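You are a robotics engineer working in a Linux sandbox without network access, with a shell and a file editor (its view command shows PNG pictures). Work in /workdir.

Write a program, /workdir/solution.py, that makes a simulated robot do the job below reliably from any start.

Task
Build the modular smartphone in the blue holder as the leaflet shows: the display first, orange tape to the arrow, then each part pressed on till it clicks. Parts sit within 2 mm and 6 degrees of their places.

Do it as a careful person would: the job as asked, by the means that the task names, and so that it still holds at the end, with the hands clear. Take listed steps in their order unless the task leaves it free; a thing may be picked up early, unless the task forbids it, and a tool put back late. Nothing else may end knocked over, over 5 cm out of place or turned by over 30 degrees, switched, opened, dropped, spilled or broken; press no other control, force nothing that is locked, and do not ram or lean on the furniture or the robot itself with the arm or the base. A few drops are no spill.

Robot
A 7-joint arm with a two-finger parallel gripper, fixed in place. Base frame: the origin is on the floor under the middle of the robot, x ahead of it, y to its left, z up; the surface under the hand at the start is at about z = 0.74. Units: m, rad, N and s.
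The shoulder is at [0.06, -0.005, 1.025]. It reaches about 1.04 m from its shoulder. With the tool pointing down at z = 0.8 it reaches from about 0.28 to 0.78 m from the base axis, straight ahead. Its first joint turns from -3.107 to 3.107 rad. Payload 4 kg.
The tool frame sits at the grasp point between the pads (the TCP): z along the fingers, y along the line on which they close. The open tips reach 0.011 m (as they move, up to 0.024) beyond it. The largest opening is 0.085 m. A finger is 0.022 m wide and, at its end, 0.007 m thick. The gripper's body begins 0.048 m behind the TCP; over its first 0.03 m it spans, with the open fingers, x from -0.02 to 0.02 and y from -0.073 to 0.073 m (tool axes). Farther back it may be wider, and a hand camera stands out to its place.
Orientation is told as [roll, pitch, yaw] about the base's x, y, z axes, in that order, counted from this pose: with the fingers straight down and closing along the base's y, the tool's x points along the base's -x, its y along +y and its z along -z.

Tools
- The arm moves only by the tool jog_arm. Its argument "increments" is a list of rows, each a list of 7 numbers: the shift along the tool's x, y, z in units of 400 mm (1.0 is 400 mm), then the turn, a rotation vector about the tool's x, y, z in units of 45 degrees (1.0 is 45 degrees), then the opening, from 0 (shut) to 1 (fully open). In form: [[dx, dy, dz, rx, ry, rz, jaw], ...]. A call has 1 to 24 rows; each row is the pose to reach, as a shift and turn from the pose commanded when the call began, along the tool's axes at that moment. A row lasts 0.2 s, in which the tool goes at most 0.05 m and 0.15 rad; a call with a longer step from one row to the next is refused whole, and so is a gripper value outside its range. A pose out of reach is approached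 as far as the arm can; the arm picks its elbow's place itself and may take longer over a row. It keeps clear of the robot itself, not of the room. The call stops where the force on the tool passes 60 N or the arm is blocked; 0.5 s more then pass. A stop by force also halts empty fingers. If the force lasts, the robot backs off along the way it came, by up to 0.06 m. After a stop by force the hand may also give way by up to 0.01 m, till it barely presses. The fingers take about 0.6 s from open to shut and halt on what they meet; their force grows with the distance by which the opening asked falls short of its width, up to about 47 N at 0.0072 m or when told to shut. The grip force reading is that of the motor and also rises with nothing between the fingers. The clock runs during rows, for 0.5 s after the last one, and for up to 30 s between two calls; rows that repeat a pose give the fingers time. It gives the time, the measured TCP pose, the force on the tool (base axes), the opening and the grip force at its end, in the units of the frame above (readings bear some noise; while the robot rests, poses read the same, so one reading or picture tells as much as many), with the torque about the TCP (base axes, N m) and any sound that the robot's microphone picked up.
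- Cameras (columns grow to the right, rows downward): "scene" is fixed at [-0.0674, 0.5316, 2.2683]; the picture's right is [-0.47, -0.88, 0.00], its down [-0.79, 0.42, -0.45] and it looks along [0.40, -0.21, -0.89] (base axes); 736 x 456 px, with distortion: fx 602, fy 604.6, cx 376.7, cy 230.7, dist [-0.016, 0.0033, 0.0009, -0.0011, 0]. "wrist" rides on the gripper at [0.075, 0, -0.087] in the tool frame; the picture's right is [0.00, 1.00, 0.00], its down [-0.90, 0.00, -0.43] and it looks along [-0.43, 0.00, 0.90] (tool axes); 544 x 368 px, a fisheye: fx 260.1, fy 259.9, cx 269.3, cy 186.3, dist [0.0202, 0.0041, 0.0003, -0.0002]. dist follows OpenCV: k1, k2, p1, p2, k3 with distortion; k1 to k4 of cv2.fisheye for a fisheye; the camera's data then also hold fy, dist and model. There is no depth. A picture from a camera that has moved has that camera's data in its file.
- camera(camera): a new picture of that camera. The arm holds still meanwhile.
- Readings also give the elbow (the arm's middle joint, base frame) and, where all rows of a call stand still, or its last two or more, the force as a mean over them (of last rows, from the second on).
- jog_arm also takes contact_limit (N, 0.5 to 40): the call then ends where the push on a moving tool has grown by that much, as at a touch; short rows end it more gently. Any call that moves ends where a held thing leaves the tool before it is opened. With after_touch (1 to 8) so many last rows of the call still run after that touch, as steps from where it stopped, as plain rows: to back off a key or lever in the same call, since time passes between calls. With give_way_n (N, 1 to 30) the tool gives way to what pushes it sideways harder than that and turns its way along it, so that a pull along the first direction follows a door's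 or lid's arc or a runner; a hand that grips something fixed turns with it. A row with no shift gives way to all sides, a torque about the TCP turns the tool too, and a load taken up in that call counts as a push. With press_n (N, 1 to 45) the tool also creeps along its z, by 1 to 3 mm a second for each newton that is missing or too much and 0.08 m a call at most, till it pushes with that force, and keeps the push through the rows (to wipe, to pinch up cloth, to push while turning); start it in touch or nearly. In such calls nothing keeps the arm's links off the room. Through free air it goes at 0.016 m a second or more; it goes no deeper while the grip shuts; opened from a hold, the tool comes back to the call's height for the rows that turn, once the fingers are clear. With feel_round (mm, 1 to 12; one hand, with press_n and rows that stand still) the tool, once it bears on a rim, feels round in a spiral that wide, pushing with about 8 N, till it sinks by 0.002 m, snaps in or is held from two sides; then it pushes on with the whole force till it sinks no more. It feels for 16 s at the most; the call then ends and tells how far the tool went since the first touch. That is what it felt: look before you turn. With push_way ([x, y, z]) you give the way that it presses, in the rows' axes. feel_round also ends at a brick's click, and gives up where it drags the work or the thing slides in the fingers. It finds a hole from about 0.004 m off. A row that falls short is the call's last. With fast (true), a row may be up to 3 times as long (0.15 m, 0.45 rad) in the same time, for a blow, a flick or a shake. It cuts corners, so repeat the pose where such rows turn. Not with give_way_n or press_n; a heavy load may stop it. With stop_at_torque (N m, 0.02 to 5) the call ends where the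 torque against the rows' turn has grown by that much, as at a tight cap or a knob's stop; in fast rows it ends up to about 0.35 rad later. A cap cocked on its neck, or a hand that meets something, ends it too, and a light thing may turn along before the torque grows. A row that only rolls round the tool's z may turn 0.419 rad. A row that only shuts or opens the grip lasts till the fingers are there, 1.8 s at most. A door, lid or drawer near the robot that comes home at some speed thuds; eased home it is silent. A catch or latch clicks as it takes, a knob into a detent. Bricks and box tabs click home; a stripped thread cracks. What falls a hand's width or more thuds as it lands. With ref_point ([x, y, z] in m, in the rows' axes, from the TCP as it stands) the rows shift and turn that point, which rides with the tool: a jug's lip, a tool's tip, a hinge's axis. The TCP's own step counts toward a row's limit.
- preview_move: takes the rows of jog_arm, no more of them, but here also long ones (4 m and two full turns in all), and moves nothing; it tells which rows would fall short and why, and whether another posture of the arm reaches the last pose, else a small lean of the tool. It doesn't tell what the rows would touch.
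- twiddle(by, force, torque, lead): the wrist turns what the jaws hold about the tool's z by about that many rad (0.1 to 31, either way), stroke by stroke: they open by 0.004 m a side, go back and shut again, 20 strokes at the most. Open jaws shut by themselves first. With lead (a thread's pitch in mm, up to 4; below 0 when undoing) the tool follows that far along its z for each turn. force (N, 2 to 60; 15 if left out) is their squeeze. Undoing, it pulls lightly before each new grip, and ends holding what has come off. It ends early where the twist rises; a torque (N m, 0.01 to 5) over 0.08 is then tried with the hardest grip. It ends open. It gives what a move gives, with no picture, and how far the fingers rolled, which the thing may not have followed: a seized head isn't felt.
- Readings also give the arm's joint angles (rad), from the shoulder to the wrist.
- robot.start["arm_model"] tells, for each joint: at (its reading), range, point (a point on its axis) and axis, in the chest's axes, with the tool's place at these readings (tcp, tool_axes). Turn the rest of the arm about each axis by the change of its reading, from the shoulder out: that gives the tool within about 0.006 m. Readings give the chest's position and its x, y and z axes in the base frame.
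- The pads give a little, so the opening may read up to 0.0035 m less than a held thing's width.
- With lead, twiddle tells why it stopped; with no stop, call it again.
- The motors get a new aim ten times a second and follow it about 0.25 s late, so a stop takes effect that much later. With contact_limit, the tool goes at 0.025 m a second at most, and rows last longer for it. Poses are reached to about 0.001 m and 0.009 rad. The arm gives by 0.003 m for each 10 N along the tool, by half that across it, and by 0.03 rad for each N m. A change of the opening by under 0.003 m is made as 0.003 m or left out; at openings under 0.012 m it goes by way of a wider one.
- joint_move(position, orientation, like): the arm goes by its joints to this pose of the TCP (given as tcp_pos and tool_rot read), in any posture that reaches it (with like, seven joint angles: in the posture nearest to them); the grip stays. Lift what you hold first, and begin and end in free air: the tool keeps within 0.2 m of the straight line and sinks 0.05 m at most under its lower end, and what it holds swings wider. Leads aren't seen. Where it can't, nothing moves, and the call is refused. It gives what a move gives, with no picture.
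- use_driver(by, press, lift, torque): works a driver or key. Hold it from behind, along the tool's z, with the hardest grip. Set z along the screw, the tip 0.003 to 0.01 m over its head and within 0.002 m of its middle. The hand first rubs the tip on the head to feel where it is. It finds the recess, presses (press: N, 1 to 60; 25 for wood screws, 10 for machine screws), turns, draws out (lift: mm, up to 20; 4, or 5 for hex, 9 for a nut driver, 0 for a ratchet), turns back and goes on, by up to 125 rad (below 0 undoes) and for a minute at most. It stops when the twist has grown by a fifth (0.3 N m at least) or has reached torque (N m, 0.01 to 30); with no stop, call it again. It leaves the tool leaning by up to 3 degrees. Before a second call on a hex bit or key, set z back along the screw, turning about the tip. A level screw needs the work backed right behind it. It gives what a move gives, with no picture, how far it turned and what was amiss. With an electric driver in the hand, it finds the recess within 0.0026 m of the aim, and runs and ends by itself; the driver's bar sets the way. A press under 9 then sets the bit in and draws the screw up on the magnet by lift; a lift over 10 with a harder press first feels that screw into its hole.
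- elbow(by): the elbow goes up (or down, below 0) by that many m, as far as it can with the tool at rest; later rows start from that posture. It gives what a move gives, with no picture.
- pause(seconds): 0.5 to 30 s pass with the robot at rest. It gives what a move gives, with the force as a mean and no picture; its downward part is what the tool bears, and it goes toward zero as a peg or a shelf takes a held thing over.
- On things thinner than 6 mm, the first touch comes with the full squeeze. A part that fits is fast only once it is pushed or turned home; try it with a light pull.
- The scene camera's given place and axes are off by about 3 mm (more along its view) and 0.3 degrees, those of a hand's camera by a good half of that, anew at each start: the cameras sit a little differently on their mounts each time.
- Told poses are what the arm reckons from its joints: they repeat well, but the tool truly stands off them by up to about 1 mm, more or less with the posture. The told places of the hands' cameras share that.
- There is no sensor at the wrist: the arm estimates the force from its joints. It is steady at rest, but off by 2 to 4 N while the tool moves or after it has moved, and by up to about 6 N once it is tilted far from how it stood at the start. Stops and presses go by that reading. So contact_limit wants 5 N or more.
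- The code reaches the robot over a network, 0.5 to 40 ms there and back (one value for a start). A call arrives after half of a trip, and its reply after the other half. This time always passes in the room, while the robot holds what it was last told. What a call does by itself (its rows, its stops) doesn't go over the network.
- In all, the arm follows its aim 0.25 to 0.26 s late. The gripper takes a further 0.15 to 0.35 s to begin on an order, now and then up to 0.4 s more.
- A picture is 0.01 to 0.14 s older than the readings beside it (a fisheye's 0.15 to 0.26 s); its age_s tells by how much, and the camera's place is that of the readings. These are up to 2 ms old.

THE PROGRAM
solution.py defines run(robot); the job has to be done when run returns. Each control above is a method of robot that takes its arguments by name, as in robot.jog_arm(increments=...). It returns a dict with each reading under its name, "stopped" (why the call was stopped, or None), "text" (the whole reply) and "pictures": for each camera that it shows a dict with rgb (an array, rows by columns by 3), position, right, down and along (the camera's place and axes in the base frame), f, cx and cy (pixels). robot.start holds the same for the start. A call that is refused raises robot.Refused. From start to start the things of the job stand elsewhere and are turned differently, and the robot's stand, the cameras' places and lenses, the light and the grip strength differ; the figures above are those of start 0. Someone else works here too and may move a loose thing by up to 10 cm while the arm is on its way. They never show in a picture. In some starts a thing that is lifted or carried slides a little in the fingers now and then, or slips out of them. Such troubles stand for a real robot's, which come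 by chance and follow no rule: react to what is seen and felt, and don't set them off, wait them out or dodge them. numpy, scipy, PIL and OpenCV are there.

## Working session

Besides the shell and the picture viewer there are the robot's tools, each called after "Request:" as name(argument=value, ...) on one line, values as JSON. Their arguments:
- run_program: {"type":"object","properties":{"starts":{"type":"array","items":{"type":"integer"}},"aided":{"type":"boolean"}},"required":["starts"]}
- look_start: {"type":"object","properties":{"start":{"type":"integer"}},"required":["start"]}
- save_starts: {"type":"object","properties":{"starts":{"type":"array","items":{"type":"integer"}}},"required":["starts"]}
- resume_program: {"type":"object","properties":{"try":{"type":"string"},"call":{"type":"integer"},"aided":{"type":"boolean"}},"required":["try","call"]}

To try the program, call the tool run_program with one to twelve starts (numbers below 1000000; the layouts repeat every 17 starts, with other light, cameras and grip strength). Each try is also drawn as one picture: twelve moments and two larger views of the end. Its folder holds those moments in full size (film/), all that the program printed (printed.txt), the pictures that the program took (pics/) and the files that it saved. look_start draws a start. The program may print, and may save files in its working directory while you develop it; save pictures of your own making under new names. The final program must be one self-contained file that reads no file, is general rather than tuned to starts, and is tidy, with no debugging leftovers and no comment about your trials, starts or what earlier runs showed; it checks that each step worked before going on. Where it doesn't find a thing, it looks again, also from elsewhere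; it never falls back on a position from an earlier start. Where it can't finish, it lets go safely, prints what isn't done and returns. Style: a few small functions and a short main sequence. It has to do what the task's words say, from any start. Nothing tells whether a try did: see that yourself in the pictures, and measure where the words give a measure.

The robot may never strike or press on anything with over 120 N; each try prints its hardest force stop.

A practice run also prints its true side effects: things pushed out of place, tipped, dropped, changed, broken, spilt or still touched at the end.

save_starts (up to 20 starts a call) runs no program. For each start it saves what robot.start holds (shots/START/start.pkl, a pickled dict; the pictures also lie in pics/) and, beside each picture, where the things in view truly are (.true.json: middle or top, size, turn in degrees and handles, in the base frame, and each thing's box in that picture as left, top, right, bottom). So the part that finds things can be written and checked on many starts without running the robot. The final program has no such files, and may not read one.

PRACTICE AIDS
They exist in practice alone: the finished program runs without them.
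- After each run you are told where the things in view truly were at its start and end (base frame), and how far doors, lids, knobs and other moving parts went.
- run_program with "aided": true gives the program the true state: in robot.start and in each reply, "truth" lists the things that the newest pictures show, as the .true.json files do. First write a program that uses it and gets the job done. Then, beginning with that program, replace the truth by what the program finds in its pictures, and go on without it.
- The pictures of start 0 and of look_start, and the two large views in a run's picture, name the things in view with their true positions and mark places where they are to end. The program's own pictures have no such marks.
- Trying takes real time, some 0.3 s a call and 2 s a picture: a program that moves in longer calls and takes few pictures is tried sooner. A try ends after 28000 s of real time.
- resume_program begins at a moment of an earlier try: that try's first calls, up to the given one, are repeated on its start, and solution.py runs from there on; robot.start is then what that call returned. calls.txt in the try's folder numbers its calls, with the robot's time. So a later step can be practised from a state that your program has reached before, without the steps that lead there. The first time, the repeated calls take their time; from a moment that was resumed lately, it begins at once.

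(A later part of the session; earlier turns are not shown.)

View /workdir/view/v11_a.png

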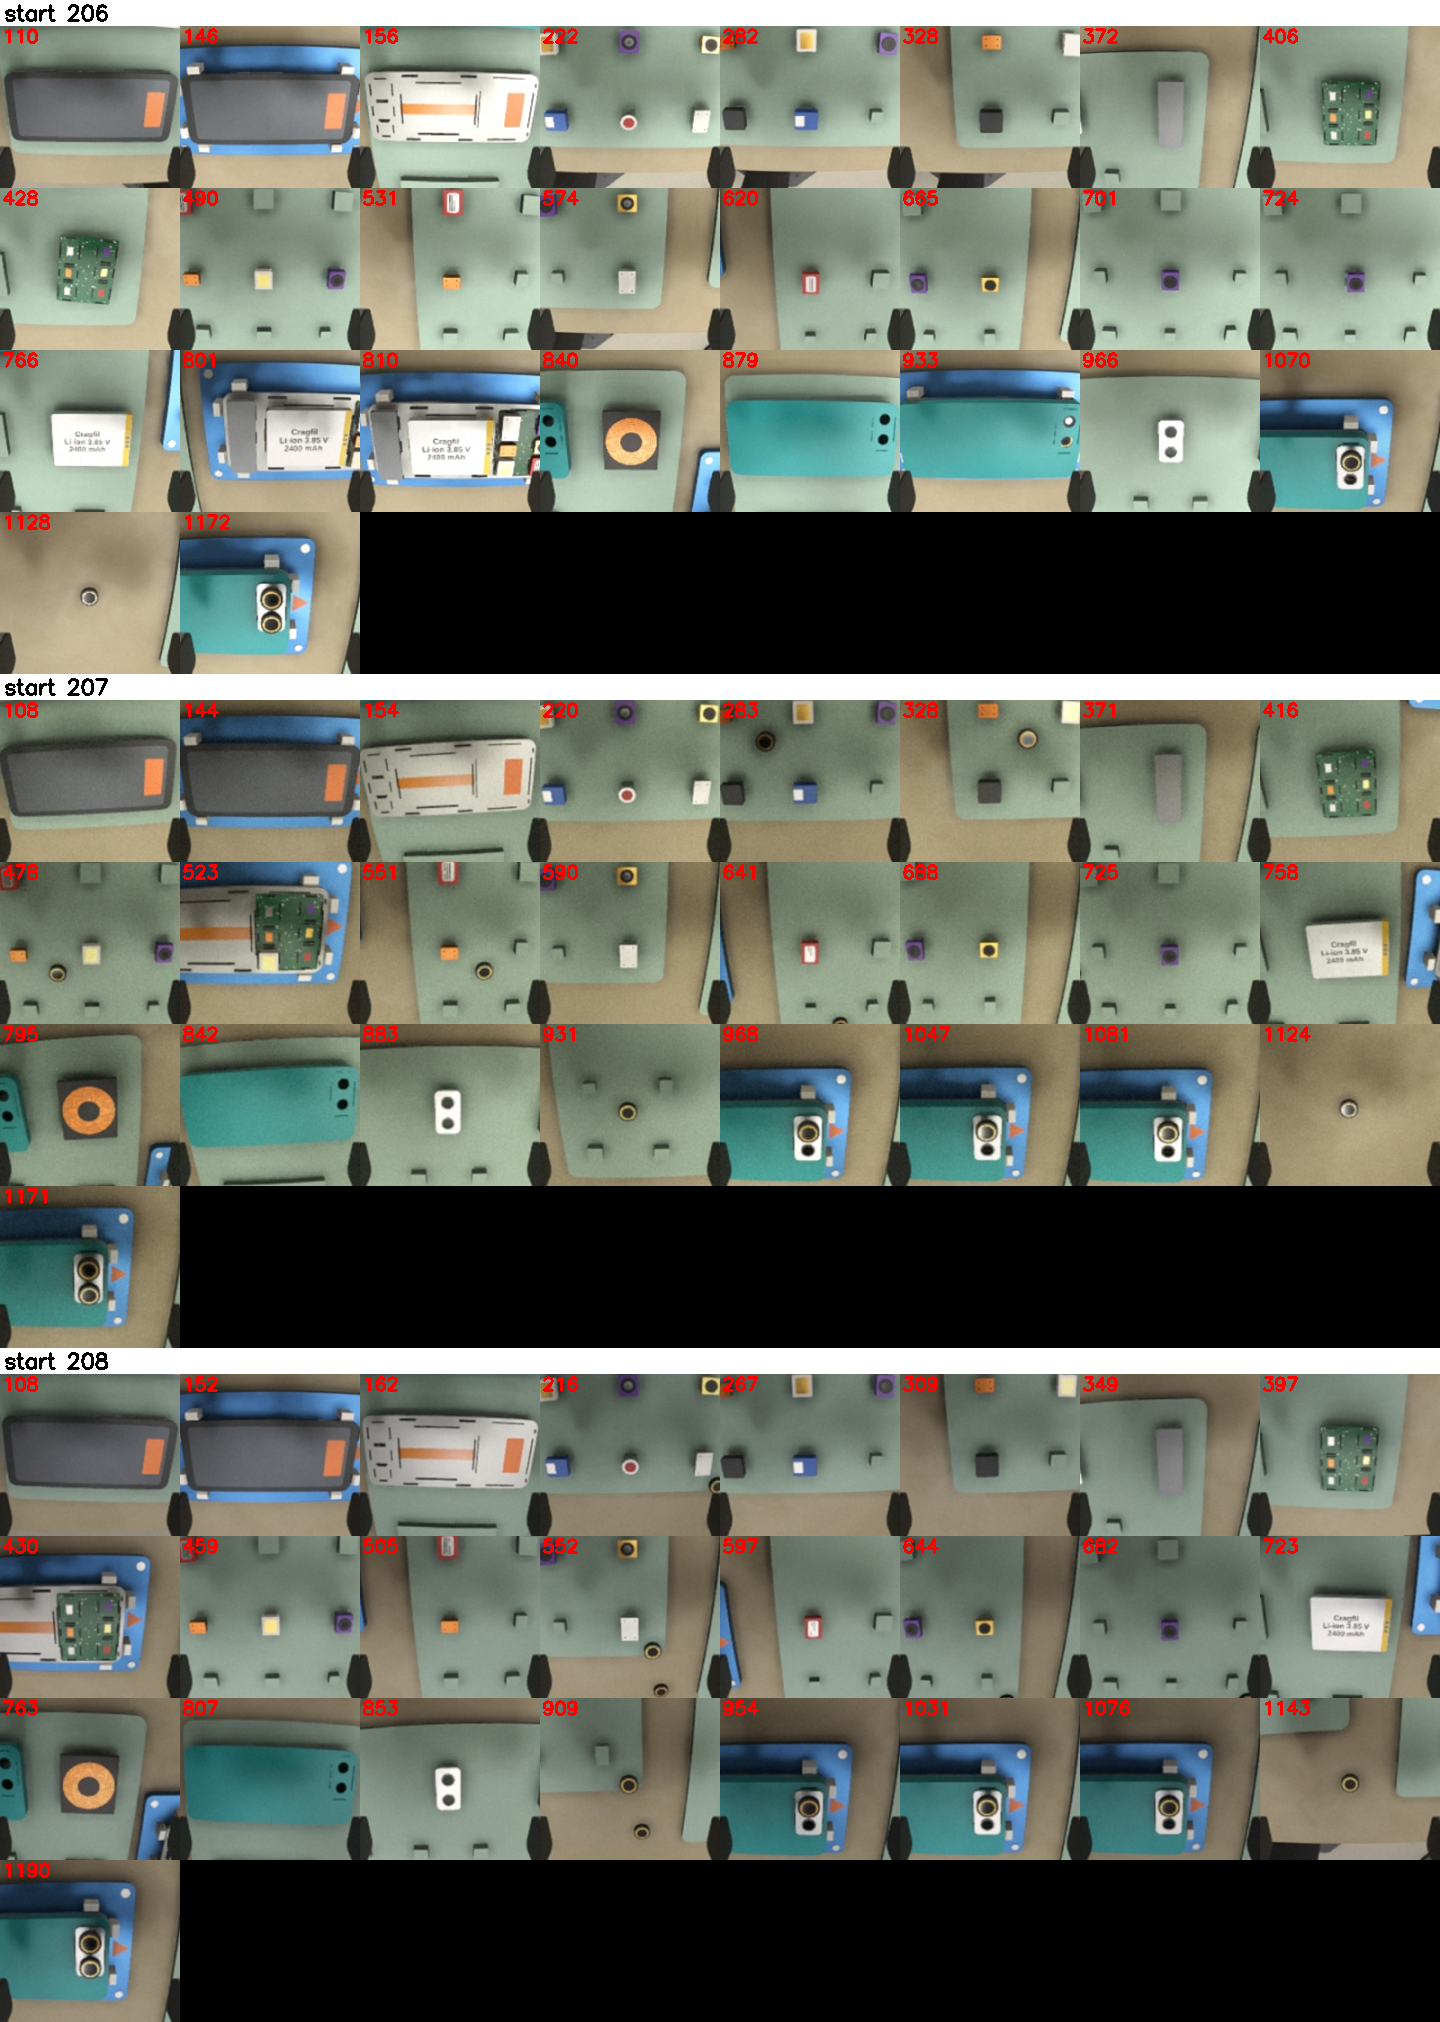

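View /workdir/view/v11_b.png

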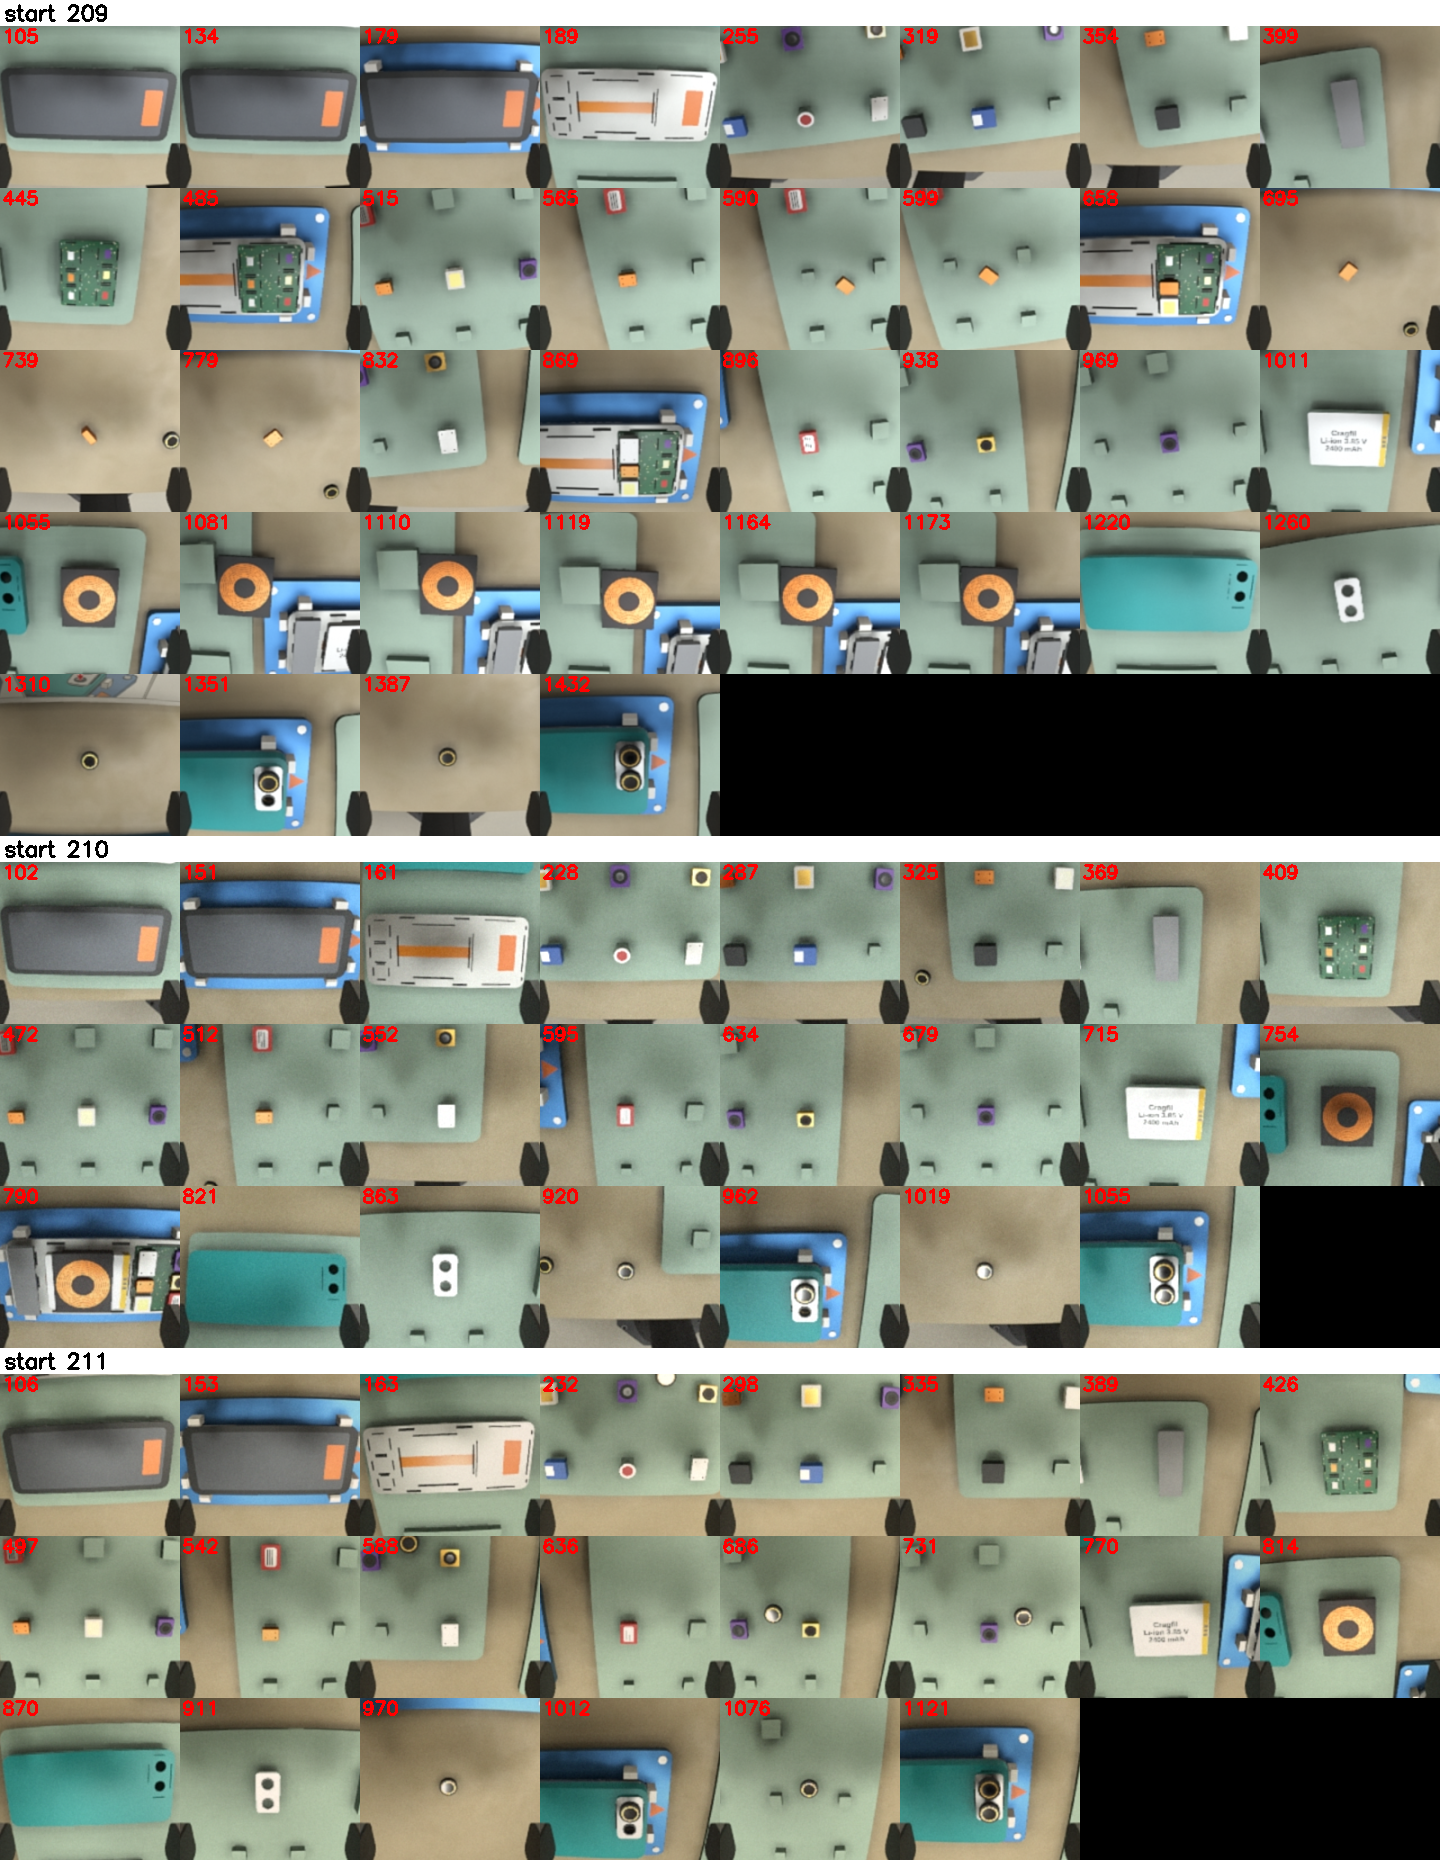

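View /workdir/view/v11_c.png

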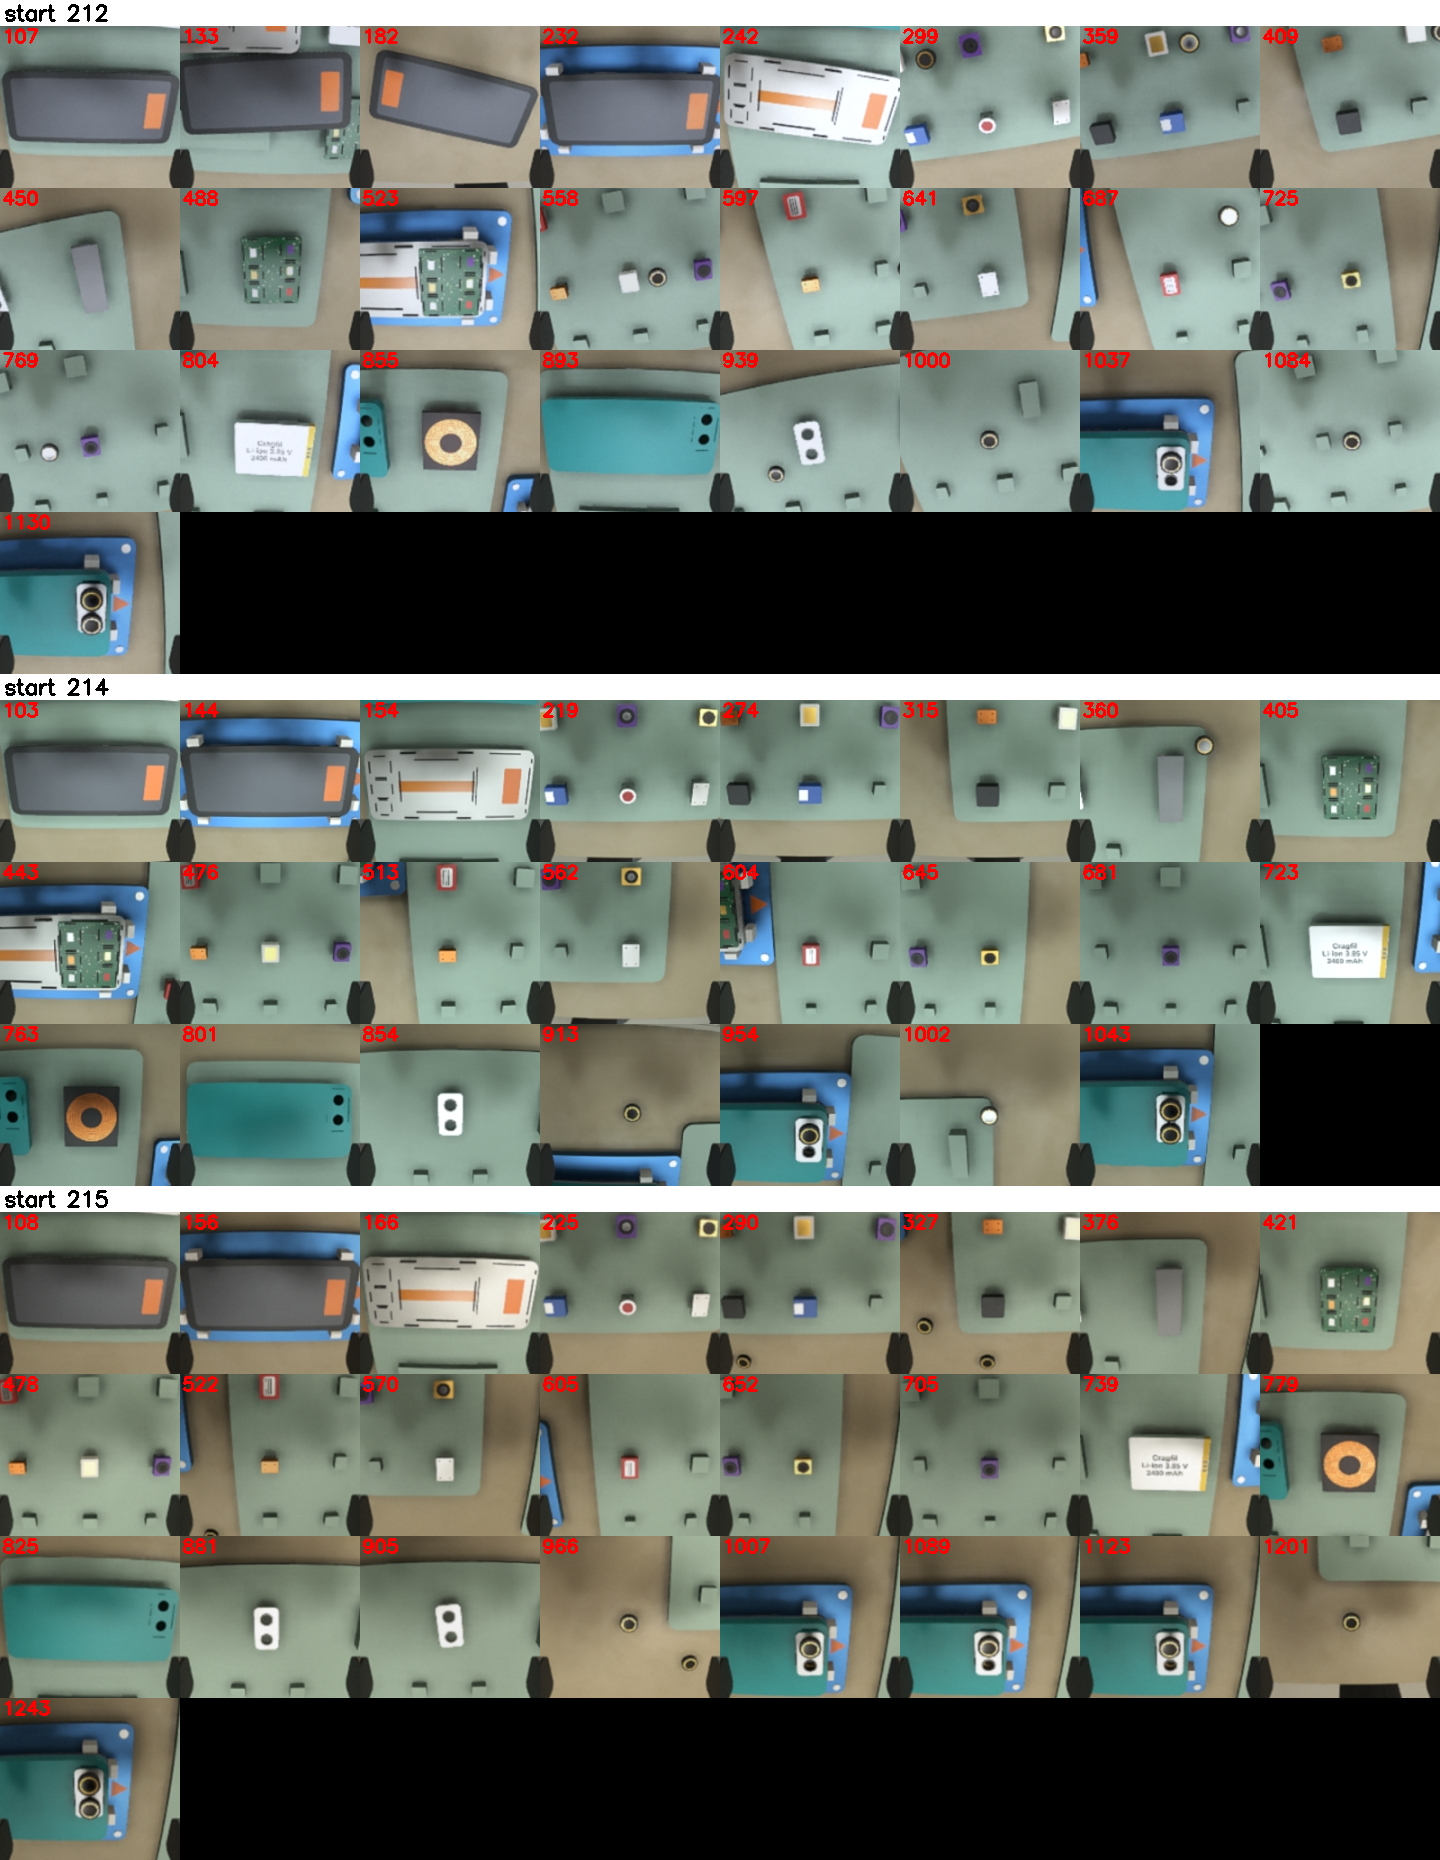

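View /workdir/view/v11_d.png

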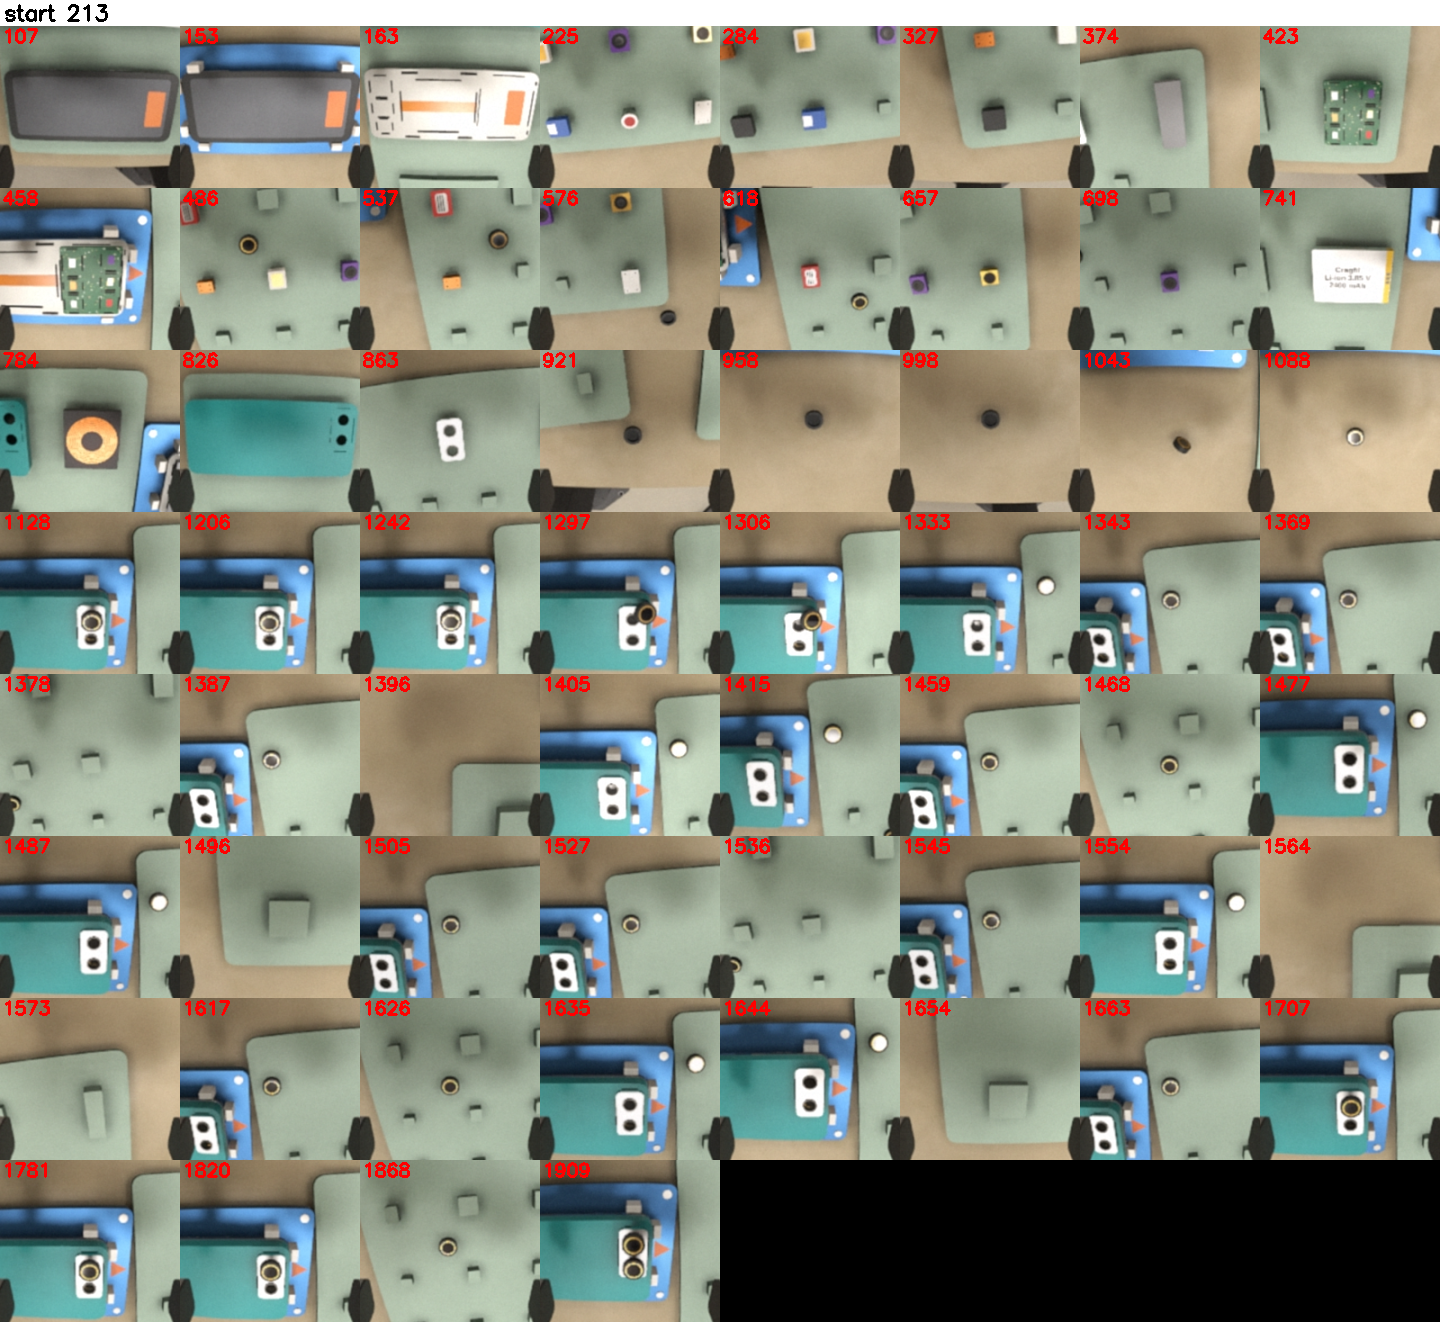

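View /workdir/runs/073_start213/film.png

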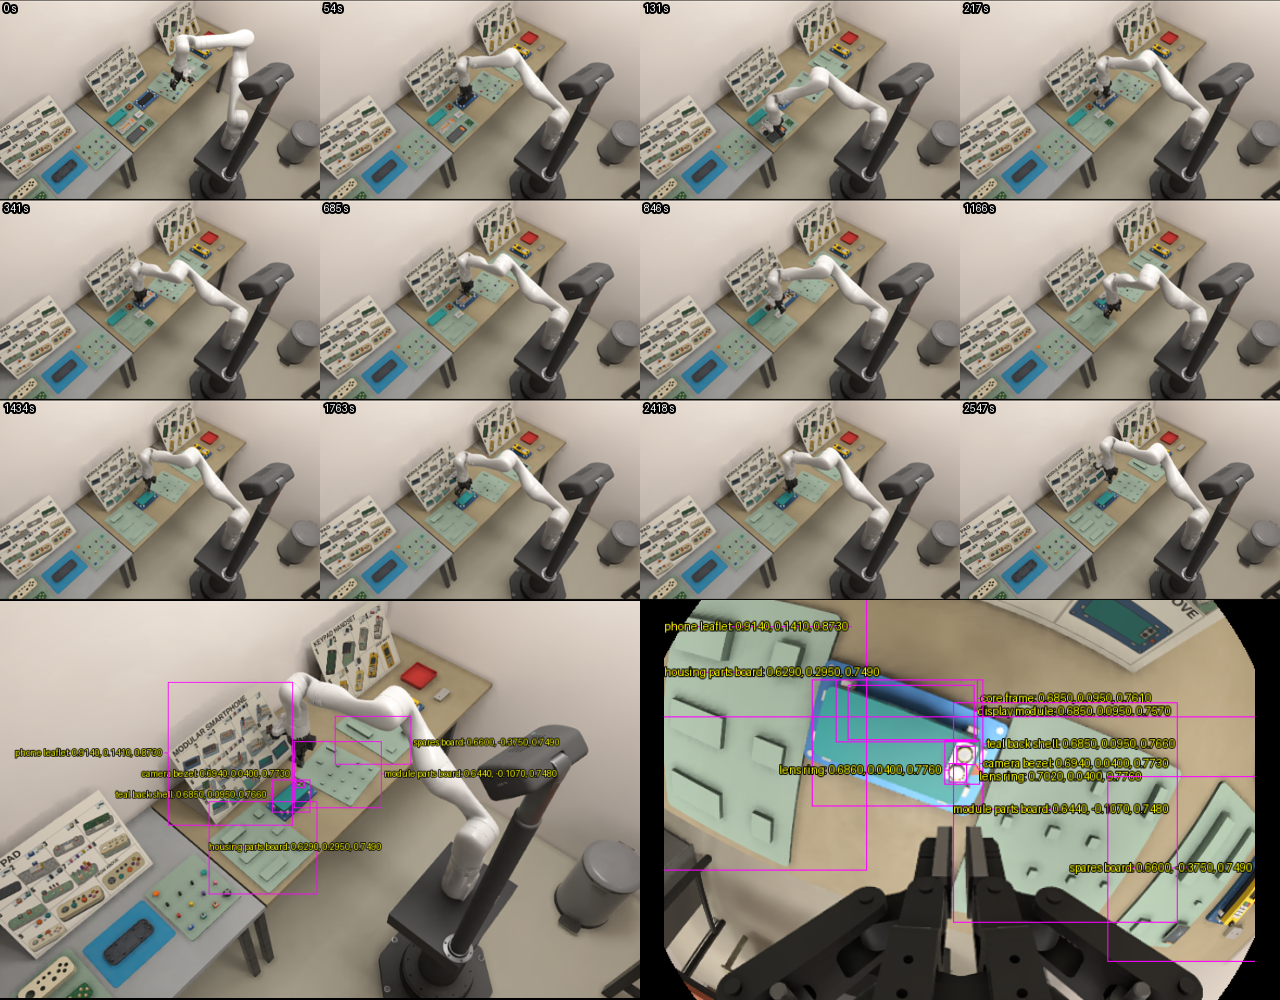

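```bash
cd /workdir && md5sum solution.py data/final_v11.py runs/073_start215/solution.py && sed -n 1,24p solution.py && grep -n -i "open(\|truth\|pickle\|imwrite\|imread\|debug\|trial\|print(" solution.py; python3 -m pyflakes solution.py 2>/dev/null
```

```text
4fda889642fa7598eddf9231050969c2  solution.py
4fda889642fa7598eddf9231050969c2  data/final_v11.py
4fda889642fa7598eddf9231050969c2  runs/073_start215/solution.py
"""Builds the modular smartphone in the blue holder, in the leaflet's order.

The hand camera finds the holder and then each part, by fitting its shape to colours and edges. A part is gripped, set in its
seat and pressed till it is heard to click. One that is lost, tips over or doesn't click is looked for and fitted anew.
"""
from collections import namedtuple
from itertools import chain, islice, product

import cv2
import numpy as np
from scipy.optimize import least_squares
from scipy.spatial import cKDTree
from scipy.spatial.distance import cdist
from scipy.spatial.transform import Rotation as Rot

# ---------------------------------------------------------------- geometry

MM = 0.001
OPEN = 0.085
TABLE, MAT, STAND = 0.740, 0.745, 0.752
UP = np.array([0.0, 0.0, 1.0])
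STILL = np.zeros(3)
TOOL_DOWN = np.diag([-1.0, 1.0, -1.0])
SHOULDER = np.array([0.06, -0.005, 1.025])
1466:        print(f'Stopped: {problem}. Not fitted:', ', '.join(part.name for part in PARTS[bench.fitted if bench else 0:]))
```

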